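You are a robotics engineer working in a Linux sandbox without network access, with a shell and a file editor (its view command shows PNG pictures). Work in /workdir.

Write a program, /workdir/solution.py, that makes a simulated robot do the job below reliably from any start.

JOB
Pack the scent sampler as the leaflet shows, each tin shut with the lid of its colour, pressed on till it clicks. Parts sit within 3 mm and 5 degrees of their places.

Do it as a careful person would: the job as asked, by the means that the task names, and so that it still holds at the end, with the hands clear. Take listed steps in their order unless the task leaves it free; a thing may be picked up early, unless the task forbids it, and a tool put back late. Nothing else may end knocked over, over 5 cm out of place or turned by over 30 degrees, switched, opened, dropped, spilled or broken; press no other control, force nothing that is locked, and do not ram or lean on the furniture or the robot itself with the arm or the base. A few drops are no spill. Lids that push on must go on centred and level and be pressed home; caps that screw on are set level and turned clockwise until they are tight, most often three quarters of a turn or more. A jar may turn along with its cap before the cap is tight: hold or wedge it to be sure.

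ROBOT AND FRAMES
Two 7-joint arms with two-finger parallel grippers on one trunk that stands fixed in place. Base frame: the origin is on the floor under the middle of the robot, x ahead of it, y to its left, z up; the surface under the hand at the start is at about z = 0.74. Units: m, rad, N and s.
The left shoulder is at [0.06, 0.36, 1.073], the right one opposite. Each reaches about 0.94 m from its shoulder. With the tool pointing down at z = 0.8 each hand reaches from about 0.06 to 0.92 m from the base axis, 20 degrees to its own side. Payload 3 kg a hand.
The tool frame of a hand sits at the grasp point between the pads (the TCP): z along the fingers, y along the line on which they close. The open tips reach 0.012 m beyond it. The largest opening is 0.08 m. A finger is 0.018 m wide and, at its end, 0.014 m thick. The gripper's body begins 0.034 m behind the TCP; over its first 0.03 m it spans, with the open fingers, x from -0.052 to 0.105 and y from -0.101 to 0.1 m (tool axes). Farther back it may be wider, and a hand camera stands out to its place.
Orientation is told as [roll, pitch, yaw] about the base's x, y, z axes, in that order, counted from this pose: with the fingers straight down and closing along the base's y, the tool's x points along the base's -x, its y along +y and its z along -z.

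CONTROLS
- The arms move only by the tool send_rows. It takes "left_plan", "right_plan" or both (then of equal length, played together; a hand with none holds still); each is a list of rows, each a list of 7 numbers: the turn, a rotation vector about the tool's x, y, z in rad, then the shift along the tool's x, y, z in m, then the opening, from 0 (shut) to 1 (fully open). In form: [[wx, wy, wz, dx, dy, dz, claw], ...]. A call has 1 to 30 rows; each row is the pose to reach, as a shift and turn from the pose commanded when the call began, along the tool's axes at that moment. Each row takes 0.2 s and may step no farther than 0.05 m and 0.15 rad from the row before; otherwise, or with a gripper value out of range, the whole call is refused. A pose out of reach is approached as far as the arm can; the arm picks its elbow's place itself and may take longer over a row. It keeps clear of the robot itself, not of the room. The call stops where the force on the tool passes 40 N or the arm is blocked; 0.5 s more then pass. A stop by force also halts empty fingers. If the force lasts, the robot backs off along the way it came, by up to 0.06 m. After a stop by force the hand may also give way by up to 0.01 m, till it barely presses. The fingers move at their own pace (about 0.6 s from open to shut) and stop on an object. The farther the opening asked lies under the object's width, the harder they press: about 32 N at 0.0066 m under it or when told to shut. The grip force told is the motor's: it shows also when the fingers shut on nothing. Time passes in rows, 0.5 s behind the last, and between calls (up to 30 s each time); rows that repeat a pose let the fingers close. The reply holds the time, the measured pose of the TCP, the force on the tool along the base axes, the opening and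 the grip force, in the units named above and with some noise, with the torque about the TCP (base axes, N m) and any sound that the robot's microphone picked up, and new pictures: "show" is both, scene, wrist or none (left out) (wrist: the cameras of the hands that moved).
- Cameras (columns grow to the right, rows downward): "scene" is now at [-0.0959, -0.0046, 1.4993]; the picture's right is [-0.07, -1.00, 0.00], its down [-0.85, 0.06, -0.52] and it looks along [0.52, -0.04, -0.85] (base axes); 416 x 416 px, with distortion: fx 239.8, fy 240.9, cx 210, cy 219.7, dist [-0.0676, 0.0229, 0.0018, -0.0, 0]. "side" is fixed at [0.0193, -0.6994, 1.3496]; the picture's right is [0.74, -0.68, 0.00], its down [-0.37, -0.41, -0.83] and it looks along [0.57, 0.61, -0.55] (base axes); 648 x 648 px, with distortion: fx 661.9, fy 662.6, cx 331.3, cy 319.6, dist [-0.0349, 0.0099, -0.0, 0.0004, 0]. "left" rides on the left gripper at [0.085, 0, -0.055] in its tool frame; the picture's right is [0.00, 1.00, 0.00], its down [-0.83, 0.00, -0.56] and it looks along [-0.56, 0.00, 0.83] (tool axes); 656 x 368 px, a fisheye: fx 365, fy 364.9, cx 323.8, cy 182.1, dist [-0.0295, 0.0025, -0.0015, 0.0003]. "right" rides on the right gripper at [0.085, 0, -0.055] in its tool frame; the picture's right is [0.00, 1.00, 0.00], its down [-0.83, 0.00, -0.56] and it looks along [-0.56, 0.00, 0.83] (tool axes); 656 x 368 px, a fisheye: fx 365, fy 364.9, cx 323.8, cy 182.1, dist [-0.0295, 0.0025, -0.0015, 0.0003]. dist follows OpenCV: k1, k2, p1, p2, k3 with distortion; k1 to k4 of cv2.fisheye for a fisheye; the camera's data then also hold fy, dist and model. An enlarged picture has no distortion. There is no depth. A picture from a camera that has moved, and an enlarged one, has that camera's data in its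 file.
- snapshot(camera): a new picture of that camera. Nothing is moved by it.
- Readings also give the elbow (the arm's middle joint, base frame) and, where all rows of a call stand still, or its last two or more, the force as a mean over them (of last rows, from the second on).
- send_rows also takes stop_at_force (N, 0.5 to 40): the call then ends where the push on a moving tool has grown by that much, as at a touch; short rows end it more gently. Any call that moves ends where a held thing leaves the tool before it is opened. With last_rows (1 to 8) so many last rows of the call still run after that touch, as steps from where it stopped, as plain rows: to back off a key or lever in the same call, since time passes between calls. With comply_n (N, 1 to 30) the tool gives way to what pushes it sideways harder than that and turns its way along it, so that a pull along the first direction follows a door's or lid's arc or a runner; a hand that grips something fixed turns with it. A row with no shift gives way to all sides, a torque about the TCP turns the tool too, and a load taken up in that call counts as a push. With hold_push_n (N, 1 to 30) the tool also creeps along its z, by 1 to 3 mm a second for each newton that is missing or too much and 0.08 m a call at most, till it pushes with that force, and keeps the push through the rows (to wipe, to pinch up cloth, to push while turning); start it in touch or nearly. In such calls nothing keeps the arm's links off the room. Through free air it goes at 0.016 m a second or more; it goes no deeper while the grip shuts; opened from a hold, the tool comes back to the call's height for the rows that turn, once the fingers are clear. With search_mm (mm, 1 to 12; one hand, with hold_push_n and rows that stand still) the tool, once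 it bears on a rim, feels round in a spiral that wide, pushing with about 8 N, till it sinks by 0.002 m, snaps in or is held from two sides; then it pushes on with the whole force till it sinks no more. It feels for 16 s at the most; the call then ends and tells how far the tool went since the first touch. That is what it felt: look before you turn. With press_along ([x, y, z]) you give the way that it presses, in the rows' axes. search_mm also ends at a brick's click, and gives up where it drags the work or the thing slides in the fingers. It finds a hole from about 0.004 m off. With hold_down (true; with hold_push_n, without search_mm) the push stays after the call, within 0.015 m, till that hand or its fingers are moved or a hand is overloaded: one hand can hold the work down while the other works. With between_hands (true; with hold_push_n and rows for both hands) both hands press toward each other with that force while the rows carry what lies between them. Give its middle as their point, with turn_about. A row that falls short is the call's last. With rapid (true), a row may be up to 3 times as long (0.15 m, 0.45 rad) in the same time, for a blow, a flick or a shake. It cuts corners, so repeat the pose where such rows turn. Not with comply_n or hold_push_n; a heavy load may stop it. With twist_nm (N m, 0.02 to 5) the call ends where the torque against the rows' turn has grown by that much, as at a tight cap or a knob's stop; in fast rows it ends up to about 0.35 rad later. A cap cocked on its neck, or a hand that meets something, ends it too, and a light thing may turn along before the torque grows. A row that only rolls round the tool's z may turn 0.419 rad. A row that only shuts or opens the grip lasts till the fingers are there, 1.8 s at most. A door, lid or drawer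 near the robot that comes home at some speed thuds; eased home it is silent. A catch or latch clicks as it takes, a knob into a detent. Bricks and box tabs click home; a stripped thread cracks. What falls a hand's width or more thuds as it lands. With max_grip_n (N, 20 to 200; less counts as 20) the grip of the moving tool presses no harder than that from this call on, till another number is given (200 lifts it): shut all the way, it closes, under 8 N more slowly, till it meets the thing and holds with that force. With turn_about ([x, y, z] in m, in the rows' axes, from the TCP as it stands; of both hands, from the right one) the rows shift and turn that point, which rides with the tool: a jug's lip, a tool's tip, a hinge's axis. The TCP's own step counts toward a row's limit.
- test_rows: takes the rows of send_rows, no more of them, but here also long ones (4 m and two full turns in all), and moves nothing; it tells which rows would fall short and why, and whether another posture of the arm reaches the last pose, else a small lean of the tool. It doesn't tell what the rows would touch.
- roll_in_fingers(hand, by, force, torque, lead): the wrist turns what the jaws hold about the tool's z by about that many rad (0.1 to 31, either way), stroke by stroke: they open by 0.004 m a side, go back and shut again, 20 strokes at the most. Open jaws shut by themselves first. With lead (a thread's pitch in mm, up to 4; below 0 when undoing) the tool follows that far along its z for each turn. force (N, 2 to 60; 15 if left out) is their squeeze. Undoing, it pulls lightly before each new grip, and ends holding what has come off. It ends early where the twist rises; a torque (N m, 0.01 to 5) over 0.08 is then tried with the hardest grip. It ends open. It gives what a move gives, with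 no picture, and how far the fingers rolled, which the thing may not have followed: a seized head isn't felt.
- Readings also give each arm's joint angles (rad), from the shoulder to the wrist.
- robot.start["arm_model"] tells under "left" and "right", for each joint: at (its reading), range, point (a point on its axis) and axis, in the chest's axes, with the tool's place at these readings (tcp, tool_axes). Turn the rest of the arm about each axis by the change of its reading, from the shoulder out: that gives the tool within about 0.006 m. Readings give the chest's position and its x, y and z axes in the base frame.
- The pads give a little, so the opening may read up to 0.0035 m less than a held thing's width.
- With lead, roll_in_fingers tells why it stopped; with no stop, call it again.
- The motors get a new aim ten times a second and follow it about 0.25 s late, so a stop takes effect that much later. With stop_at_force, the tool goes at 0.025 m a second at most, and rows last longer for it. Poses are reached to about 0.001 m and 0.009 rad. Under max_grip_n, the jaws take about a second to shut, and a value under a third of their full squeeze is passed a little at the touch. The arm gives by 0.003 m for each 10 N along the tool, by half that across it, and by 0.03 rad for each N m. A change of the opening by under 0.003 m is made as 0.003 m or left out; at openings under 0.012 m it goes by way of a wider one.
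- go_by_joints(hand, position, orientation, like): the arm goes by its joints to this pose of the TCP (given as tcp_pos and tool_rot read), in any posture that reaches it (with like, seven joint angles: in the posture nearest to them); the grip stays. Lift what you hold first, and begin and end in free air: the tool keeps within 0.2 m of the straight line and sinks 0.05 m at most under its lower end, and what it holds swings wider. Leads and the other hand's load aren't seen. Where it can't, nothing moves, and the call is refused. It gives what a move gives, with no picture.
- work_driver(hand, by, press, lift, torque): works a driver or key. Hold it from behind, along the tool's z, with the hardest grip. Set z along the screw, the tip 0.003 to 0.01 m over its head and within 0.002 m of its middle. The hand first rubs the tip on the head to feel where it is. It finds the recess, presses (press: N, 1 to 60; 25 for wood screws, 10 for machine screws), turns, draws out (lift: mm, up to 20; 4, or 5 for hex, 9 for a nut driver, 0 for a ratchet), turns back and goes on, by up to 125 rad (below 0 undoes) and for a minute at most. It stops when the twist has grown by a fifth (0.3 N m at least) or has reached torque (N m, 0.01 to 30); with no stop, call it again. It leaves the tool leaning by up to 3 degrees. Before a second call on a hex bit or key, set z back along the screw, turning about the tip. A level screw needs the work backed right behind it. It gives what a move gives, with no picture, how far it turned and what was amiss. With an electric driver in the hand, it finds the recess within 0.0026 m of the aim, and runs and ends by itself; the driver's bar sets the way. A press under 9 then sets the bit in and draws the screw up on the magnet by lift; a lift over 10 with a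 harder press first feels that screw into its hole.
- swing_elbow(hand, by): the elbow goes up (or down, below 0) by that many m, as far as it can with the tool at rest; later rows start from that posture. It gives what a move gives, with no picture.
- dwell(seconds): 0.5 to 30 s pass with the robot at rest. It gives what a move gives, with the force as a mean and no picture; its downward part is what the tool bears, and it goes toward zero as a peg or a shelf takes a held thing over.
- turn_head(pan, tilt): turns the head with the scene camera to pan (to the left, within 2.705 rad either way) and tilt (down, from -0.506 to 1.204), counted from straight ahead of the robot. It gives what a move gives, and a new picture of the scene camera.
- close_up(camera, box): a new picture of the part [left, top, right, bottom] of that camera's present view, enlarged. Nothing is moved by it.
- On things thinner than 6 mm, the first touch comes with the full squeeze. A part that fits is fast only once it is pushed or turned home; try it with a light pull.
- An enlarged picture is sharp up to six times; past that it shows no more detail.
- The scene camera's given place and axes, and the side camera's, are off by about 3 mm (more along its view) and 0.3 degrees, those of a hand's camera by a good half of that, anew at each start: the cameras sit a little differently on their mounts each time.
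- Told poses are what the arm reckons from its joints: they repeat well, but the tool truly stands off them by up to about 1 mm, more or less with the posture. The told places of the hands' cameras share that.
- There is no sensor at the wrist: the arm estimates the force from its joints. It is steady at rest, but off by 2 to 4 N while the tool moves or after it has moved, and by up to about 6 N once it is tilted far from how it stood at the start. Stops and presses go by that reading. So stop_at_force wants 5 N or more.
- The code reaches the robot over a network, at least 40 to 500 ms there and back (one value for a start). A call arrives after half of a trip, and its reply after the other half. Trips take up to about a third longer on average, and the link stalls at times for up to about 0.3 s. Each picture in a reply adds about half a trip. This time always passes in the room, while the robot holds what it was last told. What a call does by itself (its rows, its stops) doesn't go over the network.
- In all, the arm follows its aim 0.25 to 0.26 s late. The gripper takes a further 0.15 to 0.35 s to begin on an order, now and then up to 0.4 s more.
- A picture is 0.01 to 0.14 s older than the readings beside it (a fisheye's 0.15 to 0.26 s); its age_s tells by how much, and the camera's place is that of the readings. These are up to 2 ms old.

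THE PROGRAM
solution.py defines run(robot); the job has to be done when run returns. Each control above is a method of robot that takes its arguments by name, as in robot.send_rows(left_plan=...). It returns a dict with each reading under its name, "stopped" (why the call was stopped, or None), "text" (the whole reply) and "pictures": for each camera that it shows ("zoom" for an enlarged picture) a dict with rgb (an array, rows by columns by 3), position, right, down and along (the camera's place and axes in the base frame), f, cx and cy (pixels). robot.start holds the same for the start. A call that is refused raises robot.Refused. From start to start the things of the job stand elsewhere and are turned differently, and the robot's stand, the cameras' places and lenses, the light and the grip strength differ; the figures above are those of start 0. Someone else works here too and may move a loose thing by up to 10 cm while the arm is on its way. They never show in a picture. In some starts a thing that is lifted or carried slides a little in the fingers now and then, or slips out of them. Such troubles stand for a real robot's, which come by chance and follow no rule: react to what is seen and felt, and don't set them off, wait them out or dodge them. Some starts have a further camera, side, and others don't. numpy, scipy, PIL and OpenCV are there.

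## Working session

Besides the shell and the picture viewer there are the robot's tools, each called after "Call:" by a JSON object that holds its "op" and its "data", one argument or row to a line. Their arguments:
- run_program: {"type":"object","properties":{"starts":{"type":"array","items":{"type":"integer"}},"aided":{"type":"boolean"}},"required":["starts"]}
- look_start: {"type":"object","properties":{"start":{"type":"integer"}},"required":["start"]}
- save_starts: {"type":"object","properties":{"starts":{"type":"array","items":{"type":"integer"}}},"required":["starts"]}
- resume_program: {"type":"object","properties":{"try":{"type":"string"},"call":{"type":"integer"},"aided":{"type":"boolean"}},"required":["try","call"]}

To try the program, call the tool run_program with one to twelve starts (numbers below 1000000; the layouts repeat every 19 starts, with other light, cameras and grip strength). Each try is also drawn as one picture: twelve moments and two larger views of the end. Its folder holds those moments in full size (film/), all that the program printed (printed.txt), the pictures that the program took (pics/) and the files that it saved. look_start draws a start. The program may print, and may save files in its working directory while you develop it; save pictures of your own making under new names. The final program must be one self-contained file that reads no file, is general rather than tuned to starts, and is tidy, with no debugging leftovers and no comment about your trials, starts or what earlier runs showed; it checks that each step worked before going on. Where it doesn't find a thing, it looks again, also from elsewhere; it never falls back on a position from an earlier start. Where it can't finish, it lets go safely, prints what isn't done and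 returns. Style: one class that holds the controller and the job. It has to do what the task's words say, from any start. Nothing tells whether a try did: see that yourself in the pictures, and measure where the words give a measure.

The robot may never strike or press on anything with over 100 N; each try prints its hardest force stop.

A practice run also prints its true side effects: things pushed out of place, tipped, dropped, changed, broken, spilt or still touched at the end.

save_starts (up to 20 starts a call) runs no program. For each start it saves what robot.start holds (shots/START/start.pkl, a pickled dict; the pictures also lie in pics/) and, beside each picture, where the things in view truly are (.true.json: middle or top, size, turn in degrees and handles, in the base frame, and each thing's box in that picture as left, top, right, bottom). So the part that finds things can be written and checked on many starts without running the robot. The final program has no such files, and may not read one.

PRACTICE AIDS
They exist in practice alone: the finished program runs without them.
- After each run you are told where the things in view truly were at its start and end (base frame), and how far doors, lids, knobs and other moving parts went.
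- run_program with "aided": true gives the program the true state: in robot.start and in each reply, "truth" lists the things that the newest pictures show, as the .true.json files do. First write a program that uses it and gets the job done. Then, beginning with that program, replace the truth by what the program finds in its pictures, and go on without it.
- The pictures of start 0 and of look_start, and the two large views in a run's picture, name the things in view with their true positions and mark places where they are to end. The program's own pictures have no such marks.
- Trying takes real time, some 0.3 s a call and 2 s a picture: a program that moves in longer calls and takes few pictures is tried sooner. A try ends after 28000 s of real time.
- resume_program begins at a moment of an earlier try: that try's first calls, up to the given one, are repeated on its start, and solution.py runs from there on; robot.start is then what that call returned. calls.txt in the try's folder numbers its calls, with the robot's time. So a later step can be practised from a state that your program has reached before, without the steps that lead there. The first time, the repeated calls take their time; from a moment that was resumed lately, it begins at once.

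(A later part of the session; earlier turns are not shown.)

```bash
cd /workdir && cat src/p3_move.py src/p4_find.py
```

```text
    # ------------------------------------------------------------------ arms

    def call(self, control, **arguments):
        """Runs a control and keeps its readings."""
        reply = getattr(self.robot, control)(**arguments)
        self.readings = {**self.readings, **reply}
        self.clicks += any(line.startswith("heard") and ("snap" in line or "click" in line)
                           for line in reply["text"].splitlines())
        return reply

    def tool(self, hand):
        """The measured pose of a hand's TCP."""
        turn = Rotation.from_euler("xyz", self.readings[hand + "_tool_rot"]).as_rotvec()
        return self.frame(self.readings[hand + "_tcp_pos"], turn) @ TOOL_DOWN

    def gap(self, hand):
        return self.readings[hand + "_finger_gap"]

    def joints(self, hand):
        return np.array(self.readings[hand + "_joint angles"], float)

    def kinematics(self, hand, joints):
        """Tool poses and Jacobians for rows of joint angles."""
        model, chest = self.robot.start["arm_model"][hand], self.robot.start["chest position"]
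        chain, lines = self.frame(np.tile(chest, (len(joints), 1))), []
        for k, (point, axis) in enumerate(zip(np.array(model["point"]), self.unit(model["axis"]))):
            lines.append((self.apply(chain, point[None])[:, 0], chain[:, :3, :3] @ axis))
            turn = (joints[:, k] - model["at"][k])[:, None] * axis
            chain = chain @ self.frame(point, turn) @ self.frame(-point)
        turn = Rotation.from_matrix(np.transpose(model["tool_axes"])).as_rotvec()
        tool = chain @ self.frame(model["tcp"], turn)
        return tool, np.stack([np.hstack([np.cross(axis, tool[:, :3, 3] - point), axis])
                               for point, axis in lines], -1)

    def solve(self, hand, poses):
        """Joint angles for tool poses, and whether each is reached with room to spare."""
        low, high = (np.array(self.robot.start["arm_model"][hand]["range"]) + [0.15, -0.15]).T
        low[3] = LEAST_ELBOW_BEND
        joints = np.tile(USUAL_POSTURE, (len(poses), 1))
        ease = np.array([1.0, 1.0, 0.3, 1.0, 0.6, 1.0, 3.0])
        for _ in range(30):
            tool, rates = self.kinematics(hand, joints)
            miss = np.hstack([poses[:, :3, 3] - tool[:, :3, 3], 0.3 * Rotation.from_matrix(
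                poses[:, :3, :3] @ np.swapaxes(tool[:, :3, :3], 1, 2)).as_rotvec()])
            rates[:, 3:] *= 0.3
            eased = np.swapaxes(rates * ease, 1, 2)
            step = (eased @ np.linalg.solve(rates @ eased + 2e-4 * np.eye(6), miss[..., None]))[..., 0]
            joints = joints + step / np.maximum(1, 2 * np.abs(step).max(1, keepdims=True))
            joints[:, :6] = np.clip(joints[:, :6], low[:6], high[:6])
        middle = (low[6] + high[6]) / 2
        joints[:, 6] = middle + self.wrap(joints[:, 6] - middle)
        return joints, ((np.abs(miss).max(1) < MM) & (joints[:, 6] > low[6])
                        & (joints[:, 6] < high[6]))

    def between(self, first, second, share):
        """The pose(s) that lie this share of the way from the first to the second."""
        share = np.asarray(share, float)[..., None]
        return self.nudged(first, share * (second[:3, 3] - first[:3, 3]),
                           share * self.turn_between(first, second), np.zeros(3))

    def move(self, hand, *poses, gap=None, pace=0.03, rests=0, **options):
        """Moves a hand through the poses, `pace` metres a row. Returns why it stopped, if it did."""
        if gap is not None:
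            self.claws[hand] = float(np.clip(gap / WIDEST_GAP, 0, 1))
        rows, last = [], self.aims[hand]
        for pose in poses:
            length = max(np.linalg.norm(pose[:3, 3] - last[:3, 3]) / pace,
                         np.linalg.norm(self.turn_between(last, pose)) / 0.12)
            steps = np.ones(int(np.ceil(length)) + 1)
            steps[[0, -1]] = 0.5
            rows += list(self.between(last, pose, np.cumsum(steps) / steps.sum()))
            last = pose
        rows += [last] * (rests if rows else max(1, rests))
        for first in range(0, len(rows), 16):
            chunk = np.array(rows[first:first + 16])
            steps = np.linalg.inv(self.aims[hand]) @ chunk
            plan = np.column_stack([Rotation.from_matrix(steps[:, :3, :3]).as_rotvec(),
                                    steps[:, :3, 3], np.full(len(chunk), self.claws[hand])])
            stopped = self.call("send_rows", **{hand + "_plan": plan.tolist()}, **options)["stopped"]
            self.note_aim(hand, chunk[-1], bool(stopped) or "hold_push_n" in options)
            if stopped:
                return stopped
            if (np.linalg.norm((chunk[-1] - self.aims[hand])[:3, 3]) > 0.015 and "hold_push_n" not in options
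                    or np.linalg.norm(self.turn_between(chunk[-1], self.aims[hand])) > 0.1):
                raise Shortfall(f"the {hand} arm fell short")
        return None

    def note_aim(self, hand, aim, cut_short):
        """Keeps the pose last commanded, which is steadier than the measured one, in step."""
        tool = self.tool(hand)
        shift, turn = aim[:3, 3] - tool[:3, 3], self.turn_between(tool, aim)
        if np.linalg.norm(shift) > 3 * MM or cut_short:
            shift = np.where(np.abs(shift) < MM, shift, 0)
        if np.linalg.norm(turn) > 0.03:
            turn = np.zeros(3)
        self.aims[hand] = self.nudged(tool, shift, turn, np.zeros(3))

    def swing(self, hand, pose, twist=False):
        """Takes a hand by its joints to a pose high up; with `twist`, to one that is not for work."""
        if self.aims[hand][2, 3] < SWING_HEIGHT - 0.03:
            self.carry(hand, self.shifted(self.aims[hand], UP * (SWING_HEIGHT - self.aims[hand][2, 3])))
        joints = self.solve(hand, pose[None])[0][0]
        self.astir.add(hand)
        self.twisted = self.twisted | {hand} if twist else self.twisted - {hand}
        turn = Rotation.from_matrix((pose @ TOOL_DOWN)[:3, :3]).as_euler("xyz")
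        try:
            stopped = self.call("go_by_joints", hand=hand, position=pose[:3, 3].tolist(),
                                orientation=turn.tolist(), like=joints.tolist())["stopped"]
        except self.robot.Refused:
            self.carry(hand, *self.winding(hand, pose), rests=2)
            return
        self.note_aim(hand, pose, bool(stopped))
        self.check_hold(stopped)
        if stopped:
            raise Trouble(stopped)

    def winding(self, hand, pose):
        """Poses on a straight line to `pose` that roll the wrist the way round that it can go."""
        start, now = self.aims[hand], self.joints(hand)
        joints = self.solve(hand, pose[None])[0][0]
        if abs(joints[6] - now[6]) < 1.2:
            return [pose]
        poses = []
        for share in (1 / 3, 2 / 3):
            midway = self.between(start, pose, share)
            along = self.unit(start[:3, 2] * (1 - share) + pose[:3, 2] * share)
            hint = self.kinematics(hand, (now + (joints - now) * share)[None])[0][0, :3, 0]
            across = self.unit(np.cross(along, hint))
            midway[:3, :3] = np.column_stack([np.cross(across, along), across, along])
            poses.append(midway)
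        return poses + [pose]

    # ------------------------------------------------------------------ cameras

    def viewing(self, eye, target, heading=0.0):
        """The tool pose that puts its camera at `eye`, facing `target`, fingers toward `heading`."""
        along = self.unit(np.subtract(target, eye))
        right = self.unit(np.cross([np.cos(heading), np.sin(heading), 0], along))
        camera = self.frame(eye)
        camera[:3, :3] = np.column_stack([right, np.cross(along, right), along])
        return camera @ np.linalg.inv(self.mount)

    def taken_by(self, hand, raw):
        """A picture with its camera's place corrected, and with the hands as they stand."""
        tool, other = self.tool(hand), OTHER[hand]
        picture = self.develop(raw, self.hand_solids(tool, self.gap(hand))[:2]
                               + self.hand_solids(self.tool(other), self.gap(other)))
        self.displace(picture, tool @ self.camera_errors[hand] @ np.linalg.inv(tool))
        return picture

    def displace(self, picture, change):
        picture.position = self.apply(change, picture.position[None])[0]
        picture.axes = change[:3, :3] @ picture.axes

    def glance(self, hand):
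        """The whole view of a hand's camera."""
        return self.taken_by(hand, self.call("snapshot", camera=hand)["pictures"][hand])

    def zoom(self, hand, points, least=45):
        """An enlarged view of the points, as far as a hand's camera sees them."""
        lens, place = self.lenses[hand], self.tool(hand) @ self.mount
        lens.position, lens.axes = place[:3, 3], place[:3, :3]
        spots = np.clip(self.project(lens, np.asarray(points, float)), 0, lens.size)
        half = int(np.clip(np.ptp(spots, axis=0).max() / 2 + lens.f / 30, least, lens.size[1] // 2))
        middle = np.clip((spots.min(0) + spots.max(0)) / 2, half, lens.size - half).astype(int)
        box = [*(middle - half).tolist(), *(middle + half).tolist()]
        return self.taken_by(hand, self.call("close_up", camera=hand, box=box)["pictures"]["zoom"])

    # ------------------------------------------------------------------ finding things

    def resting_ways(self, name, way):
        """Orientations in which a thing may rest: "upright", "leaning" on an edge or "fallen"."""
        shape = self.shapes[name]
        step = min(0.3, 0.011 / shape.radius)
        turns = self.frame(turn=np.arange(0, shape.period or step, step)[:, None] * UP)
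        if way == "upright":
            return turns
        headings = self.frame(turn=np.arange(0, 2 * np.pi, step)[:, None] * UP)
        if way == "leaning":
            lean = self.frame(turn=(min(0.45, 0.016 / shape.radius), 0, 0))
            if shape.period:
                headings = headings[::len(headings) // 4]
            return (headings[:, None] @ lean @ np.linalg.inv(headings)[:, None] @ turns).reshape(-1, 4, 4)
        return np.concatenate([headings @ self.frame(turn=(shape.lying, 0, 0)),
                               turns @ self.frame(turn=(np.pi, 0, 0))])

    def guesses(self, name, pictures, middle, span, way):
        """Poses on a grid round `middle`, as far as the thing's main paint shows nearby.

        A part may be beside the board, and, once it has been in a hand, on top of something else.
        """
        shape = self.shapes[name]
        spots = shape.spots[shape.paints == shape.paints[0]]
        anchor = spots.mean(0).astype(float)
        reach = np.linalg.norm(spots - anchor, axis=1).min() + 5 * MM
        ways = self.resting_ways(name, way)
        ways[:, 2, 3] = (shape.floor - BOARD_TOP) / 2 - self.apply(ways, shape.corners)[..., 2].min(1)
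        anchors = self.apply(ways, anchor[None])[:, 0]
        step = shape.grid * (1.5 if way != "upright" else 1)
        heights = BOARD_TOP + np.arange(-(name in PLAN), 5 if name in self.handled else 1) * 11.5 * MM
        feet = np.stack(np.meshgrid(*[np.arange(-side, side + step, step) + centre for centre, side
                                      in zip(middle, np.broadcast_to(span, 2))], heights), -1).reshape(-1, 3)
        propped = self.clearance(self.frame(feet), np.zeros((1, 3)), [name], -np.inf) < 0.025
        feet = feet[np.where(feet[:, 2] < BOARD_TOP, ~self.on_board(feet, 0.0),
                             (feet[:, 2] == BOARD_TOP) | propped)]
        grid = feet + UP * anchors[:, 2].mean()
        likely = np.zeros(len(grid), bool)
        for picture in pictures:
            bare = (picture.paints[shape.paints[0]] < 0.6).astype(np.uint8)
            bare = cv2.morphologyEx(bare, cv2.MORPH_CLOSE, np.ones((2, 2), np.uint8))
            columns, rows, inside = self.pixels(picture, grid)
            likely |= inside & (cv2.distanceTransform(bare, cv2.DIST_L2, 3)[rows, columns] / picture.f
                                * np.linalg.norm(grid - picture.position, axis=1) < reach)
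        likely &= self.clearance(self.frame(grid), np.zeros((1, 3)), self.may_overlap(name), -np.inf) > 4 * MM
        places, which = np.divmod(self.random.permutation(likely.sum() * len(ways))[:250000], len(ways))
        return self.shifted(ways[which], feet[likely][places] - anchors[which] * [1, 1, 0])

    def sightings(self, name, pictures, middle, span, way):
        """Fits of a thing within `span` of `middle`, each rated picture by picture."""
        shape, level = self.shapes[name], way == "upright"
        poses = self.guesses(name, pictures, middle, span, way)
        swing = min(0.15, 0.006 / shape.radius)
        spin = swing if shape.period or not level else 0
        lift = 5 * MM if name in self.handled else max(0, shape.floor - BOARD_TOP) / 2
        freedom = [shape.grid * 0.7] * 2 + ([lift, 0, 0] if level else [0.004, swing, swing]) + [spin]
        doubt = [0.01, 0.01] + ([1.5 * MM + lift, 0.006, 0.006] if level else [0.01, 0.2, 0.2])
        screens = self.screens(name)
        for pose in self.search(shape, poses, pictures, freedom, 8 if shape.slides else 4,
                                lambda pose: self.is_taken(name, pose, pictures)):
            if shape.slides:
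                pose = self.fit(shape, pose, pictures, doubt + [0.2], screens).pose
                pose = self.slid(shape, pose, pictures, 0.05)
            sighting = self.fit(shape, pose, pictures, doubt + [0.2], screens)
            apart = [self.fit(shape, sighting.pose, [picture], [MM] * 3 + [0.003] * 3, screens, MM)
                     for picture in pictures]
            sighting.score = np.average([fit.score for fit in apart],
                                        weights=[fit.count + 1e-6 for fit in apart])
            sighting.score *= self.ends_seen(name, sighting.pose, pictures)
            yield sighting

    def ends_seen(self, name, pose, pictures):
        """A factor, 0.6 to 1, for how well a slat stands out from what lies beyond its ends."""
        shape, shares = self.shapes[name], [[1.0], [1.0]]
        for picture in pictures if shape.slides else ():
            for end, side in enumerate((-1, 1)):
                along = side * (shape.corners[:, 0].max() + np.array([-7, -5, 5, 7]) * MM)
                points = self.apply(pose, shape.centre + along[:, None] * [1, 0, 0])
                columns, rows, inside = self.pixels(picture, points)
                if inside.all() and not self.hidden(picture.position, points[:2],
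                                                    picture.screens + self.screens(name)).any():
                    step = np.linalg.norm([1, 1, -1, -1] @ picture.tone[rows, columns]) / 2
                    shares[end].append(min(1.0, step / 0.25))
        return 0.6 + 0.4 * min(np.mean(end[1:] or end) for end in shares)

    def slid(self, shape, pose, pictures, reach):
        """A slat's pose moved along its length to where its ends and notches show best."""
        poses = pose @ self.frame(np.arange(-reach, reach, 0.7 * MM)[:, None] * [1, 0, 0])
        return poses[np.argmax(sum(self.edge_match(shape, poses, picture, 1)[0] for picture in pictures))]

    def screens(self, *but):
        """The known things that may hide others."""
        return [(pose, self.shapes[name].opaque) for name, pose in self.poses.items()
                if name not in but and name not in self.lost]
```

```bash
cd /workdir && cat src/p5_plan.py
```

```text
    # ------------------------------------------------------------------ planning

    def clearance(self, poses, points, but=(), floor=BOARD_TOP, more=()):
        """For each pose, how far its points stay from the floor, the known things and `more`."""
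        cloud = self.apply(poses.astype(np.float32), points.astype(np.float32))
        least = np.minimum(cloud[..., 2].min(1) - floor, 0.04)
        cloud = cloud.reshape(-1, 3)
        things = [(pose, self.shapes[name].solids) for name, pose in self.poses.items()
                  if name not in but]
        for pose, solids in things + list(more):
            corners = self.apply(pose, np.vstack([solid.corners for solid in solids]))
            near = np.flatnonzero(((cloud > corners.min(0) - 0.04)
                                   & (cloud < corners.max(0) + 0.04)).all(1))
            if len(near):
                local = self.apply(np.linalg.inv(pose), cloud[near])
                depths = [(local @ s.planes[:, :3].T + s.planes[:, 3]).max(1) for s in solids]
                np.minimum.at(least, near // len(points), np.min(depths, 0))
        return least

    def other_hand(self, hand, planned=False):
        """The other hand as an obstacle; with `planned`, where it will be when this one moves."""
        other = OTHER[hand]
        pose = self.parks[other] if planned and other != self.holder else self.tool(other)
        return self.hand_solids(pose, self.gap(other))

    def awkwardness(self, hand, tools):
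        """The cost of tool poses for lean, roll and stretch; infinite where they are out of reach.

        After setbacks, chance has a say, so that what has failed is tried in another way.
        """
        joints, reached = self.solve(hand, tools)
        lean = np.pi - self.tilt(tools)
        cost = 2 * lean + 0.1 * joints[:, 6] ** 2 + 0.5 * np.maximum(0, 1.2 - joints[:, 3])
        cost += 6 * np.maximum(0, -np.sign(self.shoulders[hand][1]) * tools[:, 1, 3] - 0.15)
        cost += 0.7 * max(0, self.setbacks - 1) * self.random.random(len(tools))
        return np.where(reached, cost, np.inf)

    def options(self, hand, name, pose, holds=None):
        """The tool poses of all holds and spins on a thing at `pose`, their cost and room."""
        shape = self.shapes[name]
        spun = pose @ self.frame(turn=(shape.spins[:, None] if holds is None else [[0]]) * UP)
        holds = holds or shape.holds
        tools = np.array([spun @ hold.grasp for hold in holds])
        cost, room = np.full(tools.shape[:2], np.inf), np.zeros(tools.shape[:2])
        fair = (tools[..., 2, 2] < -0.5) & (np.abs(tools[..., 2, 1]) < 0.45)
        if fair.any():
            cost[fair] = self.awkwardness(hand, tools[fair])
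        floor = min(BOARD_TOP, self.apply(pose, shape.corners)[:, 2].min() + MM)
        carried = self.riders(name)
        for k, hold in enumerate(holds):
            fair = np.isfinite(cost[k])
            if fair.any():
                fingers = self.hand_points(hold.width + LEAST_SPARE) - UP * hold.graze
                room[k, fair] = np.minimum(
                    self.clearance(tools[k, fair], fingers, carried, floor),
                    self.clearance(tools[k, fair], self.hand.body_skin, carried, floor) - 2 * MM)
                cost[k] += hold.penalty + 4 * np.abs(tools[k, :, 2, 1])
        cost += np.where(room > 1.2 * MM, np.maximum(0, 1 - room / (5 * MM)), np.inf)
        return Record(hand=hand, holds=holds, tools=tools, cost=cost, room=room)

    def makeshift_holds(self, name):
        """Ways for upright fingers to pinch a thing, however it lies."""
        shape, pose, holds = self.shapes[name], self.poses[name], []
        cloud = self.apply(pose, self.skin(shape.solids, 3 * MM))
        for along in np.arange(-3, 4) * 0.28 * shape.radius if shape.slides else [0]:
            for turn in np.arange(0, 6.2, np.pi if shape.slides else np.pi / 8) + self.yaw(pose):
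                tool = self.frame(self.place_of(name) + along * pose[:3, 0], turn * UP) @ TOOL_DOWN
                local = self.apply(np.linalg.inv(tool), cloud)
                local = local[np.abs(local[:, 0]) < 0.01]
                low, high = local.min(0), local.max(0)
                for share in (0.55, 0.75, 1.0) if high[1] - low[1] < 0.066 else ():
                    tips = low[2] + share * (high[2] - low[2])
                    grasp = tool @ self.frame((0, (low[1] + high[1]) / 2, tips - 0.012))
                    holds.append(Record(width=high[1] - low[1], graze=3 * MM,
                                        penalty=2 - share + 30 * (high[1] - low[1]) + 10 * abs(along),
                                        grasp=np.linalg.inv(pose) @ grasp))
        return holds

    def riders(self, name):
        """A thing and what moves with it."""
        if name.endswith("lid") and name in self.packed:
            return [name, PLAN[name][0]]
        return [name]

    def best_move(self, name, picks, drops, shifts):
        """The cheapest way to take a thing by one of `picks` and leave it by one of `drops`.

        `shifts` tells by how many spins the two may differ.
        """
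        best = Record(cost=np.inf)
        for pick, drop in zip(picks, drops):
            for shift in shifts:
                ends = np.roll(drop.tools, -shift, 1)
                turn = np.arccos(np.clip((pick.tools[..., :3, 0] * ends[..., :3, 0]).sum(-1), -1, 1))
                cost = pick.cost + np.roll(drop.cost, -shift, 1) + 0.1 * turn
                cost += 0.3 * (pick.hand != self.working)
                k = np.unravel_index(np.argmin(cost), cost.shape)
                if cost[k] < best.cost:
                    first = self.take(name, pick, k)
                    best = Record(cost=cost[k], first=first, second=None, final=False,
                                  end=ends[k] @ np.linalg.inv(first.grasp),
                                  room=np.roll(drop.room, -shift, 1)[k])
        return best

    def take(self, name, pick, index):
        """One of a hand's options on a thing where it lies."""
        return Record(hand=pick.hand, width=pick.holds[index[0]].width, room=pick.room[index],
                      grasp=np.linalg.inv(self.poses[name]) @ pick.tools[index])

    def best_relay(self, name, picks, drops):
        """The cheapest way to take a thing with one hand and leave it with the other."""
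        shape, pairs = self.shapes[name], []
        spins = self.frame(turn=np.arange(0, 6, shape.period or np.pi / 2)[:, None] * UP)
        for pick, drop in zip(picks, drops[::-1]):
            for a in np.flatnonzero(np.isfinite(pick.cost.min(1))):
                giver = shape.holds[a]
                first = self.take(name, pick, (a, pick.cost[a].argmin()))
                solids = self.hand_solids(first.grasp, giver.width + 0.02)
                for b in np.flatnonzero(np.isfinite(drop.cost.min(1))):
                    taker, k = shape.holds[b], (b, drop.cost[b].argmin())
                    grasps = first.grasp @ np.linalg.inv(giver.grasp) @ spins @ taker.grasp
                    points = np.vstack([self.hand_points(taker.width + 0.02)[::3], self.hand.body_skin])
                    rooms = self.clearance(grasps, points, self.poses, -np.inf, solids)
                    pairs += [Record(cost=pick.cost[a].min() + drop.cost[k] - 60 * min(room, 0.03),
                                     first=first, final=False, room=drop.room[k],
                                     end=drop.tools[k] @ np.linalg.inv(grasp),
                                     second=Record(hand=drop.hand, width=taker.width, grasp=grasp))
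                              for grasp, room in zip(grasps, rooms) if room > 5 * MM]
        for move in sorted(pairs, key=lambda pair: pair.cost)[:12]:
            move.meeting = self.meeting(name, move.first, move.second)
            if move.meeting is not None:
                return move
        return Record(cost=np.inf)

    def meeting(self, name, *takes):
        """A pose in the air in which two hands can both hold a thing, if there is one."""
        poses = self.frame(MEETING_POINT, Rotation.random(2000, random_state=self.random).as_rotvec())
        poses = poses @ self.frame(-self.shapes[name].centre)
        inward = {"left": -1, "right": 1}
        facing = np.min([inward[take.hand] * (poses @ take.grasp)[:, 1, 2]
                         - 0.4 * (poses @ take.grasp)[:, 2, 2] for take in takes], 0)
        poses = poses[np.argsort(-facing)[:120]]
        cost = np.zeros(len(poses))
        for take in takes:
            for back in (0, STAND_OFF):
                joints, reached = self.solve(take.hand, poses @ take.grasp @ self.frame(-back * UP))
                cost += np.where(reached, ((joints - USUAL_POSTURE) ** 2) @ [1, 1, 1, 1, 1, 1, 0.2], np.inf)
        return poses[np.argmin(cost)] if np.isfinite(cost.min()) else None

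    def goal(self, name):
        base, x, y, z, turn = PLAN[name]
        return self.poses[base] @ self.frame(np.array([x, y, z]) * MM, np.radians(turn) * UP)

    def board_grid(self, step, margin):
        """Points on the board, `step` apart and `margin` within the part known to be level."""
        grid = np.stack(np.meshgrid(np.arange(0.3, 0.9, step), np.arange(-0.7, 0.6, step),
                                    [BOARD_TOP]), -1).reshape(-1, 3)
        return grid[self.on_board(grid, margin)]

    def on_board(self, points, margin):
        return (points[:, :2] @ self.board_outline[:, :2].T + self.board_outline[:, 2]).max(1) < -margin

    def free_spots(self, name, near):
        """Level poses on the board with room for a thing, by their distance from the points `near`."""
        shape = self.shapes[name]
        grid = self.board_grid(0.015, shape.radius / 2)
        spots = self.frame(grid, UP * (self.yaw(self.poses[name]) if shape.period else 0))
        room = self.clearance(spots, shape.skin, [name], -np.inf)
        cost = sum(np.linalg.norm(grid - point, axis=1) for point in near) - 4 * room
        cost[room < 12 * MM] = np.inf
        while np.isfinite(cost.min()):
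            k = np.argmin(cost)
            yield spots[k]
            cost[np.linalg.norm(grid - grid[k], axis=1) < 0.05] = np.inf

    def route(self, name):
        """The next move of a thing: to its place, or to a spot from where it can get there."""
        shape, here, goal = self.shapes[name], self.poses[name], self.goal(name)
        count, upright = len(shape.spins), self.tilt(here) < 0.12
        if shape.period:
            shifts = [0, count // 2]
        else:
            shifts = [0] if name in self.labelled else range(count)
        picks = [self.options(hand, name, here) for hand in HANDS]
        drops = [self.options(hand, name, goal) for hand in HANDS]
        if not np.isfinite([drop.cost for drop in drops]).any():
            raise Trouble(f"no hand can get at the place of the {name}")
        best = Record(cost=np.inf)
        if shape.period or upright and (name in self.labelled or not name.endswith("tin")):
            best = self.best_move(name, picks, drops, shifts)
            best.final = True
        spots = list(islice(self.free_spots(name, (here[:3, 3], goal[:3, 3])), 20))
        for tried, spot in enumerate(spots):
            if best.cost < 3.5 + tried or self.tilt(here) > (0.7 if shape.slides else 1.1):
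                break
            rests = [self.options(hand, name, spot) for hand in HANDS]
            for k in [0] if shape.period else range(count):
                move = self.best_move(name, picks, rests, [k])
                onward = self.best_move(name, rests, drops, [shift - k for shift in shifts])
                move.cost += 2.5 + min(onward.cost, np.inf if upright else 6)
                best = min(best, move, key=lambda move: move.cost)
        for end in [goal] * bool(shape.period) + spots[:8]:
            if not np.isfinite(best.cost):
                best = self.best_relay(name, picks, [self.options(hand, name, end) for hand in HANDS])
                best.final = end is goal
        return best if np.isfinite(best.cost) else self.clearing(name, picks)

    def clearing(self, name, picks):
        """A move that takes a thing, just as it lies, to a free spot between the arms, or None."""
        here = self.poses[name]
        if not np.isfinite([pick.cost for pick in picks]).any():
            holds = self.makeshift_holds(name)
            picks = [self.options(hand, name, here, holds) for hand in HANDS if holds]
        for pick in sorted(picks, key=lambda pick: pick.cost.min()):
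            if np.isfinite(pick.cost.min()):
                first = self.take(name, pick, np.unravel_index(pick.cost.argmin(), pick.cost.shape))
                end = self.resting_place(name, first.hand, first.grasp, first.width, [here])
                if end is not None:
                    return Record(cost=pick.cost.min(), first=first, second=None, final=False, end=end, room=0.01)
        return None

    def resting_place(self, name, hand, grasp, width, ways):
        """Where a hand can lay a thing down in the open, tilted as one of the `ways`; or None."""
        shape = self.shapes[name]
        turns = self.frame(turn=np.arange(12)[:, None] * np.pi / 6 * UP)
        poses = np.concatenate([turns @ way for way in ways])
        poses = poses[(poses @ grasp)[:, 2, 2] < -0.5]
        bottoms = self.apply(poses, shape.centre[None])[:, 0]
        bottoms[:, 2] = self.apply(poses, shape.corners)[..., 2].min(1)
        grid = self.board_grid(0.03, shape.radius / 2)
        grid = grid[np.argsort(np.linalg.norm(grid[:, :2] - MEETING_POINT[:2], axis=1))]
        points = np.vstack([self.hand_points(width + 0.024)[::4], self.hand.body_skin,
                            self.apply(np.linalg.inv(grasp), shape.skin)])
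        for margin in (0.015, 0.006) if len(poses) else ():
            for spot in grid:
                ends = self.shifted(poses, spot - bottoms)
                ends = ends[self.clearance(ends @ grasp, points, [name], -np.inf) > margin]
                cost = self.awkwardness(hand, ends @ grasp) if len(ends) else [np.inf]
                if np.isfinite(min(cost)):
                    return ends[np.argmin(cost)]
        return None

    def vantage(self, point, distance, earlier, subject):
        """A free hand and a tool pose to look at a point from, unlike the `earlier` eyes.

        If the `subject` is a slat, the view is one of its face.
        """
        hands = [hand for hand in HANDS if hand != self.holder]
        views = [(heading, slant) for heading in np.arange(16) * np.pi / 8
                 for slant in ((0.85, 1.1) if self.holder else (0.3, 0.6, 0.85))]
        ways = np.array([[np.cos(h) * np.sin(s), np.sin(h) * np.sin(s), -np.cos(s)] for h, s in views])
        eyes = point - distance * ways
        tools = np.array([self.viewing(eye, point, view[0]) for eye, view in zip(eyes, views)])
        points = np.vstack([self.hand_points(WIDEST_GAP)[::5], self.hand.body_skin])
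        cost = np.where(self.clearance(tools, points) > 0.025, 0.0, np.inf)
        cost += [2.0 * self.hidden(eye, point[None], self.screens(subject))[0] for eye in eyes]
        if subject and self.shapes[subject].slides:
            cost += 12 * np.maximum(0, 0.55 - np.abs(ways @ self.poses[subject][:3, 1]))
        for eye in earlier:
            cost += 6 * np.maximum(0, ways @ self.unit(point - eye) - 0.5) ** 2 / 0.25
        costs = np.array([np.where(
            self.clearance(tools, points, self.poses, more=self.other_hand(hand, True)) > 0.035,
            cost + self.awkwardness(hand, tools) + (hand != self.working), np.inf) for hand in hands])
        hand, view = np.unravel_index(np.argmin(costs), costs.shape)
        if np.isfinite(costs[hand, view]):
            return hands[hand], tools[view]
        if distance > 0.5:
            raise Trouble("there is nowhere to look from")
        return self.vantage(point, distance + 0.06, earlier, subject)

    def crossing(self, hand, target, points, but, margin):
        """The lowest way across to above `target` on which the tool's `points` keep clear."""
        start, clear, beside = self.aims[hand], [], self.other_hand(hand)
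        middles = self.winding(hand, target)[:-1] or [self.between(start, target, 0.5)]
        inward = self.unit((self.shoulders[hand] - middles[0][:3, 3]) * [1, 1, 0])
        lowest = min(start[2, 3], target[2, 3])
        tries = [(rise, detour) for rise in np.arange(0, 0.4, 0.012) for detour in (0, 0.06, 0.14)]
        for rise, detour in sorted(tries, key=lambda pair: pair[0] + 0.6 * pair[1]):
            way = [start, *(self.shifted(pose, inward * detour) for pose in middles), target]
            way = np.array([self.shifted(pose, UP * max(0, lowest + rise - pose[2, 3])) for pose in way])
            steps = np.concatenate([self.between(a, b, np.linspace(0, 1, 14))
                                    for a, b in zip(way, way[1:])])
            if len(clear) < 8 and self.clearance(steps, points, but, more=beside).min() > margin:
                clear.append(list(way))
                if self.solve(hand, way[1:-1])[1].all():
                    return clear[-1]
        if not clear:
            raise Trouble("the way is blocked")
        return clear[0]
```

```bash
cd /workdir && sed -n 1,400p src/p6_job.py
```

```text
    # ------------------------------------------------------------------ keeping track

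    def place_of(self, name):
        return self.apply(self.poses[name], self.shapes[name].centre[None])[0]

    def outline_of(self, name):
        return self.apply(self.poses[name], self.shapes[name].corners)

    def update(self, name, pose):
        """Notes a thing's pose; what is packed on it goes along, and so does a shut lid's tin."""
        if name in self.poses:
            change = pose @ np.linalg.inv(self.poses[name])
            for other in self.packed:
                if PLAN[other][0] == name:
                    self.update(other, change @ self.poses[other])
        for tin in self.riders(name)[1:]:
            self.poses[tin] = self.shifted(self.poses[tin], (pose - self.poses[tin])[:3, 3] * [1, 1, 0])
        if not self.shapes[name].period and self.tilt(pose) > 0.12:
            across = self.unit(np.cross(UP, pose[:3, 2]) + [0, 1e-6, 0])
            pose = pose.copy()
            pose[:3, 0], pose[:3, 1] = np.cross(across, pose[:3, 2]), across
            self.labelled.discard(name)
        self.poses[name] = pose

    def may_overlap(self, name):
        """The things that may seem to share a thing's room: it fits on them, or they on it."""
        if name in ("case", "cover"):
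            return [name, "case", "cover", *self.packed]
        others = [name, "stand", "case", "cover", *self.lost]
        if name.endswith("divider"):
            return others + [other for other in self.packed if other.endswith("divider")]
        return others + [name.replace("lid", "tin"), name.replace("tin", "lid")] * (
            name.replace("lid", "tin") in self.packed)

    def is_taken(self, name, pose, pictures):
        """Whether a sighting of a thing at `pose` is really one of another known thing."""
        shape = self.shapes[name]
        if shape.slides:
            slats = self.screens(name, *(other for other in self.poses if not self.shapes[other].slides))
            spots, shares = self.apply(pose, shape.spots.astype(float)), []
            for picture in pictures:
                shown = self.showing(shape, pose[None], picture)[1][0] & self.pixels(picture, spots)[2]
                shares += list(self.hidden(picture.position, 2 * spots[shown] - picture.position, slats))
            return sum(shares) > 0.45 * len(shares)
        inner = shape.centre + (shape.skin - shape.centre) * 0.6
        return self.clearance(pose[None], inner, self.may_overlap(name), -np.inf)[0] < -1.5 * MM

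    def settled(self, name, pose, slack=7 * MM):
        """A pose set level on what the thing stands on if it is within `slack` of that."""
        heights = np.array([TABLE_TOP, BOARD_TOP, self.shapes[name].floor])
        if name in PLAN and PLAN[name][0] in self.poses:
            goal = self.goal(name)[:3, 3]
            if np.linalg.norm(goal[:2] - pose[:2, 3]) < 0.008:
                heights = goal[2:]
        height = heights[np.argmin(np.abs(heights - pose[2, 3]))]
        if self.tilt(pose) > 12 * slack or abs(height - pose[2, 3]) > slack:
            return pose
        return self.frame((*pose[:2, 3], height), UP * self.yaw(pose))

    def seek(self, name, pictures, middle, span, ways=("upright", "leaning")):
        """The best sighting of a thing within `span` of `middle`, trying the ways in turn."""
        shape, best = self.shapes[name], Record(score=0.0)
        for way in ways:
            if best.score < shape.sure + (0.22 if name in self.handled else 0.08):
                for sighting in self.sightings(name, pictures, middle, span, way):
                    sighting.score -= 0.04 * (way != "upright") + 0.08 * sum(
                        np.abs((sighting.pose - pose)[:3, 2:] * [0.03, 1]).max() < 0.01
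                        for other, pose in self.mirages if other == name)
                    if sighting.score > best.score and not self.is_taken(name, sighting.pose, pictures):
                        best, sighting.pose = sighting, self.settled(name, sighting.pose)
        return best

    def refit(self, name, pose, pictures, doubt, *wider, axes=np.eye(3), good=None):
        """Fits a thing near the pose expected, or within a `wider` doubt if that fits far better."""
        shape, screens = self.shapes[name], self.screens(name)

        def rated(start, spread, window, handicap):
            fit = self.fit(shape, start, pictures, spread, screens, window, axes)
            if name not in PLAN:
                handicap = min(0.08, 12 * np.linalg.norm((fit.pose - pose)[:3, 3]))
            fit.score = fit.edges * min(1, 0.7 + fit.paint) - handicap
            return fit

        best, to_base = rated(pose, doubt, 2 * MM, 0.0), np.kron(np.eye(2), axes)
        for spread in wider:
            if best.score < (good or shape.good):
                steps = self.random.normal(size=(2, 3000, 6)).prod(0) * spread @ to_base.T
                cloud = self.nudged(pose, steps[:, :3], steps[:, 3:], shape.pivot)
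                starts = list(self.search(shape, cloud, pictures, np.abs(to_base) @ spread / 3))
                starts += [self.shifted(pose, axes[:, :2] @ (spread[:2] * step))
                           for step in product((0, -0.8, 0.8), repeat=2)]
                starts += [self.shifted(pose, axes[:, 2] * depth)
                           for depth in np.arange(3 * MM, 2.2 * spread[2], 3 * MM)]
                if shape.slides:
                    starts += [self.slid(shape, start, pictures, 3 * spread[0]) for start in starts[:2] + [best.pose]]
                fits = [rated(start, spread, 2 * MM, 0.06) for start in starts]
                best = max([best] + [fit for fit in fits if fit.count > 0.8 * best.count],
                           key=lambda fit: fit.score)
        return best

    def level_doubts(self, name, *shifts):
        """Doubts about a resting thing that may lie off by these distances, but not in height."""
        spin = 8 * bool(self.shapes[name].period) + 0.001
        return np.array([[shift, shift, 0.4 * MM, 0.002, 0.002, spin * shift] for shift in shifts])

    def follow(self, name, pictures, sure=None):
        """Measures a resting thing near its known pose. Returns whether it is there.

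        Whether it leans or stands proud is judged only from pictures from different places.
        """
        shape, pose = self.shapes[name], self.settled(name, self.poses[name])
        doubts, free = self.level_doubts(name, 2 * MM, 7 * MM), np.r_[[5 * MM] * 3, shape.swings]
        if name not in PLAN or np.ptp([picture.position for picture in pictures], axis=0).max() < 0.02:
            sighting = self.refit(name, pose, pictures, *doubts)
        else:
            level = self.settled(name, pose, 0.05)
            sighting = self.refit(name, level, pictures, *doubts, free, axes=level[:3, :3])
            if self.tilt(pose) > 0.01:
                sighting.score += 0.04 * (self.tilt(sighting.pose) < 0.01)
                sighting = max(self.refit(name, pose, pictures, free, free, axes=pose[:3, :3], good=0.9),
                               sighting, key=lambda fit: fit.score)
        found = sighting.score * self.ends_seen(name, sighting.pose, pictures) ** 0.5 > (sure or shape.sure) and not (
            shape.slides and self.is_taken(name, sighting.pose, pictures))
        if found:
            self.update(name, self.settled(name, sighting.pose, 3 * MM))
        return found

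    def review(self, picture):
        """Looks whether the loose things in a picture are still where they were."""
        for name in [name for name in self.poses if name not in (*self.packed, *self.lost, "stand")]:
            shape, pose, screens = self.shapes[name], self.poses[name], self.screens(name)
            showing = self.showing(shape, pose[None], picture)[0].sum()
            if len(self.visible_edges(shape, pose, picture, screens)) < 0.7 * showing:
                continue
            there = self.fit(shape, pose, [picture], [3 * MM] * 3 + [0.01] * 3, screens, 3 * MM)
            there.score = there.edges * min(1, 0.6 + there.paint)
            if there.score < 0.7 * shape.sure:
                sighting = self.seek(name, [picture], self.place_of(name)[:2], 0.13, ["upright"])
                if sighting.score > shape.sure + 0.05:
                    self.labelled.discard(name)
                    self.update(name, sighting.pose)
                elif there.score < 0.4 * shape.sure:
                    self.lost.add(name)

    def survey(self, names):
        """Looks over the whole table, from more places if need be, till the things are found."""
        self.lost.update(names)
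        for count, views in enumerate(SURVEY_VIEWS):
            pictures = []
            for hand, side in zip(HANDS, (1, -1)):
                for x, y, z, ahead in views:
                    self.travel(hand, self.viewing([x, side * y - 0.06, z],
                                                   [ahead, side * y - 0.06, BOARD_TOP]), WIDEST_GAP)
                    pictures.append(self.glance(hand))
            for name in names:
                ways = ["upright"] + ["leaning", "fallen"][:1 + bool(count or self.handled)] * (name in PLAN)
                self.spot(name, pictures, *(LEAFLET_AREA if name == "leaflet" else WORKING_AREA), ways)
            names = [name for name in names if name in self.lost]
            if not names:
                return
        raise Trouble("not found: " + ", ".join(names))

    def look_at(self, point, distance, earlier=(), subject=None):
        hand, tool = self.vantage(point, distance, earlier, subject)
        with suppress(Shortfall):
            self.travel(hand, tool, WIDEST_GAP)
        return hand

    def locate(self, name):
        """Measures a thing from close by and from two sides; if it has gone, looks round for it."""
        for _ in range(3):
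            if name not in self.lost:
                pictures = []
                for _ in range(2):
                    hand = self.look_at(self.place_of(name), 0.15 + self.shapes[name].radius,
                                        [picture.position for picture in pictures], name)
                    if not pictures:
                        self.review(self.glance(hand))
                    pictures.append(self.zoom(hand, self.outline_of(name),
                                              150 if self.is_near_place(name) else 45))
                if self.measure(name, pictures):
                    return pictures
                self.mirages.append((name, self.poses[name]))
            self.look_round(name)
        raise Trouble(f"the {name} cannot be made out")

    def measure(self, name, pictures):
        """Measures a thing in close views, against the case if it is near its place.

        Returns whether it is there.
        """
        if not (self.is_near_place(name) and self.follow_case(pictures[:1])
                and all([self.register(picture) for picture in pictures])):
            self.reconcile(name, pictures)
        found = self.follow(name, pictures)
        if found and self.is_upside_down(name, pictures):
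            self.update(name, self.settled(name, self.turned_over(name)))
        return found

    def turned_over(self, name):
        return self.poses[name] @ self.frame(self.shapes[name].height * UP, (np.pi, 0, 0))

    def is_upside_down(self, name, pictures):
        """Whether a divider, tin or lid, whose outline is alike both ways up, shows the other way."""
        if name in DIVIDERS:
            votes = [np.mean([self.notch_votes(name, picture, offset * MM) for picture in pictures])
                     for offset in range(-6, 7, 2)]
            return max(votes) + min(votes) < -0.9
        if name in self.packed or not name.endswith(("tin", "lid")):
            return False
        fits = [self.fit(self.shapes[name], pose, pictures, [2 * MM] * 3 + [0.03] * 3, self.screens(name))
                for pose in (self.poses[name], self.turned_over(name))]
        return fits[1].score > fits[0].score + 0.1

    def look_round(self, name):
        """Finds a thing that was moved or dropped near where it was last known."""
        middle, pictures = self.place_of(name) * [1, 1, 0] + UP * (BOARD_TOP + 0.02), []
        ways = ["upright"] + ["leaning", "fallen"] * (name in PLAN)
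        self.labelled.discard(name)
        self.packed.discard(name)
        self.lost.add(name)
        for _ in range(3):
            hand = self.look_at(middle, 0.3, [picture.position for picture in pictures])
            pictures.append(self.zoom(hand, middle + [(x, y, 0) for x, y in self.oblong(0.15, 0.15)]))
            self.review(pictures[-1])
            if len(pictures) > 1 and self.spot(name, pictures, middle[:2], 0.14, ways):
                return
        self.survey([name])

    def spot(self, name, pictures, middle, span, ways):
        """Notes where a lost thing is, if it shows in the pictures. Returns whether it does."""
        sighting = self.seek(name, pictures, middle, span, ways)
        if sighting.score > self.shapes[name].sure:
            self.update(name, sighting.pose)
            self.lost.discard(name)
        return name not in self.lost

    def notch_votes(self, name, picture, offset):
        """How clearly a divider's notches show where its pose has them (+) or opposite (-)."""
        shape, pose, votes = self.shapes[name], self.poses[name], 0.0
        screens = picture.screens + self.screens(name)
        for z, sign in ((0, 1), (22, -1)):
            inner = z + 3 * sign
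            for spot, face in (((0, 0, z), -sign * UP), ((0, 2, inner), (0, 1, 0)), ((0, -2, inner), (0, -1, 0))):
                for notch in shape.notches + offset:
                    along = notch + np.array([-10, -8, 8, 10, -1.5, -0.5, 0.5, 1.5]) * MM
                    points = self.apply(pose, np.array(spot) * MM + along[:, None] * [1, 0, 0])
                    columns, rows, inside = self.pixels(picture, points)
                    facing = self.unit(picture.position - points[5]) @ pose[:3, :3] @ face
                    if inside.all() and facing > 0.3 and not self.hidden(picture.position, points, screens).any():
                        tones = picture.tone[rows, columns]
                        contrast = np.linalg.norm(tones[4:] - np.median(tones[:4], 0), axis=1).mean()
                        votes += sign * facing * np.log(np.clip(contrast / 0.28, 0.5, 4))
        return votes * (-1 if len(shape.notches) == 2 else 1)

    def label_votes(self, name, picture):
        """For every degree round a tin, how clearly its label (+) or its paint (-) shows."""
        foot = self.refit(name, self.poses[name], [picture], *self.level_doubts(name, 2 * MM)).pose[:3, 3]
        outs = self.frame(turn=np.radians(np.arange(360))[:, None] * UP)[:, :3, 0]
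        points = foot + (outs * 24.4 + np.array([4, 26, 9, 10, 14, 18, 19])[:, None, None] * UP) * MM
        columns, rows, inside = self.pixels(picture, points)
        tints = picture.tone[rows, columns] - picture.tone[rows, columns].mean(-1, keepdims=True)
        columns, rows, _ = self.pixels(picture, foot + (outs * 9 + 33 * UP) * MM)
        wax = np.median(picture.tone[rows, columns], 0)
        paint = tints[:2].mean(0)
        contrast = wax - wax.mean() - paint
        share = np.median(((tints[2:] - paint) * contrast).sum(-1), 0) / ((contrast ** 2).sum(-1) + 0.01)
        facing = (outs * self.unit(picture.position - points[3])).sum(1)
        shown = inside.all(0) & ~self.hidden(picture.position, points[0], picture.screens + self.screens(name))
        return np.clip(4 * (share - 0.42), -1, 1) * shown * np.clip(3 * facing - 0.45, 0, 1)

    def read_label(self, name, pictures):
        """Turns a tin's frame to its label, looking from more sides till an end of it is seen."""
        window = np.abs(self.wrap(np.arange(360), 360)) <= LABEL_HALF_ANGLE
        votes = sum(self.label_votes(name, picture) for picture in pictures)
        for looks in range(5):
            scores = np.array([np.roll(window, k) @ votes for k in range(360)])
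            likely = np.exp(1j * np.radians(np.flatnonzero(scores > scores.max() - 1.5))).mean()
            if abs(likely) > (0.9995 if looks < 3 else 0.997) and scores.max() > 6:
                self.labelled.add(name)
                self.poses[name] = self.frame(self.poses[name][:3, 3], UP * (np.angle(likely) + np.pi / 2))
                return
            hand = self.look_at(self.place_of(name), 0.18, [p.position for p in pictures], name)
            pictures.append(self.zoom(hand, self.outline_of(name)))
            if not self.follow(name, pictures[-1:]):
                raise Trouble(f"the {name} has moved")
            votes += self.label_votes(name, pictures[-1])

    def calibrate(self, hand):
        """Finds how a hand's camera sits on its mount from where it sees the open fingers."""
        for attempt in range(4):
            if attempt or self.gap(hand) < 0.07:
                self.travel(hand, self.shifted(self.parks[hand], [0.05 * attempt, 0, 0]), WIDEST_GAP)
            picture, tool, pads = self.glance(hand), self.tool(hand), self.pads_shape(self.gap(hand))
            picture.screens = []
            best = max((self.fit(pads, pose, [picture], [4 * MM] * 3 + [0.002] * 3, window=MM)
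                        for pose in self.search(pads, tool[None], [picture], [3 * MM] * 3 + [0] * 3)),
                       key=lambda sighting: sighting.edges, default=Record(edges=0))
            if best.edges > 0.7:
                self.camera_errors[hand] = np.linalg.inv(best.pose) @ tool
                return
        raise Trouble(f"the {hand} camera does not show the fingers")

    # ------------------------------------------------------------------ handling

    def travel(self, hand, target, gap=None, settle=True):
        """Takes a hand up, across and down to `target`, with the other one out of a long way."""
        other, far = OTHER[hand], np.linalg.norm((target - self.aims[hand])[:3, 3]) > 0.06
        if other in self.astir and other != self.holder and (far or hand != self.holder):
            self.park(other)
        self.astir.add(hand)
        self.working = self.holder or hand
        if hand in self.twisted:
            self.swing(hand, self.shifted(target, MEETING_POINT - target[:3, 3]))
        self.cross(hand, target, gap, settle)

    def cross(self, hand, target, gap=None, settle=False):
        points = [self.hand_points(max(self.gap(hand), gap or 0))[::4], self.hand.body_skin]
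        carried = self.riders(self.held) if hand == self.holder else []
        points += [self.apply(self.in_hand(name), self.shapes[name].skin) for name in carried]
        way = self.crossing(hand, target, np.vstack(points), carried, 0.013 if carried else 0.02)
        if way[-1][2, 3] - target[2, 3] > MM and not carried:
            way.append(target)
        self.carry(hand, *way[int(way[0][2, 3] - self.aims[hand][2, 3] < MM):], gap=gap, rests=int(settle))

    def park(self, hand):
        """Takes an empty hand to its own side, and back to the usual posture if it has left that."""
        if hand not in self.twisted:
            self.cross(hand, self.parks[hand])
        if np.abs(self.joints(hand) - self.solve(hand, self.parks[hand][None])[0]).max() > 0.8 or hand in self.twisted:
            self.swing(hand, self.parks[hand])
        self.astir.discard(hand)

    def withdraw(self, hand):
        """Draws an empty hand away from whatever it is at, and parks it."""
        if hand in self.twisted:
            self.move(hand, gap=self.gap(hand) + 0.016)
            self.carry(hand, self.aims[hand] @ self.frame(-STAND_OFF * UP), pace=0.015)
        elif self.aims[hand][2, 3] < 0.87:
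            self.move(hand, self.shifted(self.aims[hand], UP * (0.88 - self.aims[hand][2, 3])), pace=0.02)
        self.park(hand)

    def in_hand(self, name):
        return np.linalg.inv(self.grasp) @ np.linalg.inv(self.poses[self.held]) @ self.poses[name]

    def carry(self, hand, *poses, touch=None, **options):
        """Moves a hand and what it holds. With `touch` (N), returns whether it met something."""
        if touch:
            options.update(stop_at_force=touch, pace=options.get("pace", 5 * MM))
        stopped = self.move(hand, *poses, **options)
        self.check_hold(stopped)
        if stopped and not touch:
            raise Trouble(stopped)
        return bool(stopped)

    def check_hold(self, stopped):
        """Keeps track of the held thing after a move, and notices if it has slipped out."""
        if self.held:
            name, hand = self.held, self.holder
            for other, pose in [(other, self.in_hand(other)) for other in self.riders(name)]:
                self.poses[other] = self.tool(hand) @ pose
            if "left the tool" in (stopped or "") or self.gap(hand) < max(self.width - 6 * MM, MM):
                self.held = self.holder = None
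                self.lost.add(name)
                raise Trouble(f"the {name} slipped out")

    def opening(self, width, room):
        return min(WIDEST_GAP, width + LEAST_SPARE + 2 * np.clip(room - 1.5 * MM, 2 * MM, 5 * MM))

    def grip(self, name, take):
        """Grips a resting thing after a last look from just above it, and lifts it a little."""
        hand, tool = take.hand, self.poses[name] @ take.grasp
        way = self.unit(UP - tool[:3, 1] * tool[2, 1])
        rise = self.outline_of(name)[:, 2].max() + 0.034 - tool[2, 3]
        self.travel(hand, self.shifted(tool, way * rise), self.opening(take.width, take.room))
        sighting = self.refit(name, self.poses[name], [self.zoom(hand, self.outline_of(name))],
                              *self.level_doubts(name, MM, 4 * MM))
        if sighting.score < self.shapes[name].sure - 0.1:
            raise Trouble(f"the {name} is no longer there")
        self.source = self.poses[name] = self.settled(name, sighting.pose, 3 * MM)
        self.close_on(name, take, way * (rise - 0.006))
        return way

    def close_on(self, name, take, start):
        """Brings the open fingers round a thing, from `start` off its grasp, and shuts them."""
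        hand, tool, gap = take.hand, self.poses[name] @ take.grasp, self.gap(take.hand)
        self.carry(hand, self.shifted(tool, start), tool, touch=8)
        if np.linalg.norm(self.tool(hand)[:3, 3] - tool[:3, 3]) > 3 * MM:
            raise Trouble(f"the fingers met something beside the {name}")
        self.move(hand, gap=0.0)
        if not MM < self.gap(hand) < take.width + 3 * MM:
            self.move(hand, gap=gap)
            raise Trouble(f"the fingers did not close on the {name}")
        miss = np.linalg.inv(tool) @ self.tool(hand)
        self.grasp = take.grasp @ self.frame(miss[:3, 3] * [1, 0, 1], (0, miss[0, 2], 0))
        self.holder, self.held, self.width = hand, name, min(take.width, self.gap(hand) + 2 * MM)
        self.handled.add(name)

    def hand_over(self, move):
```

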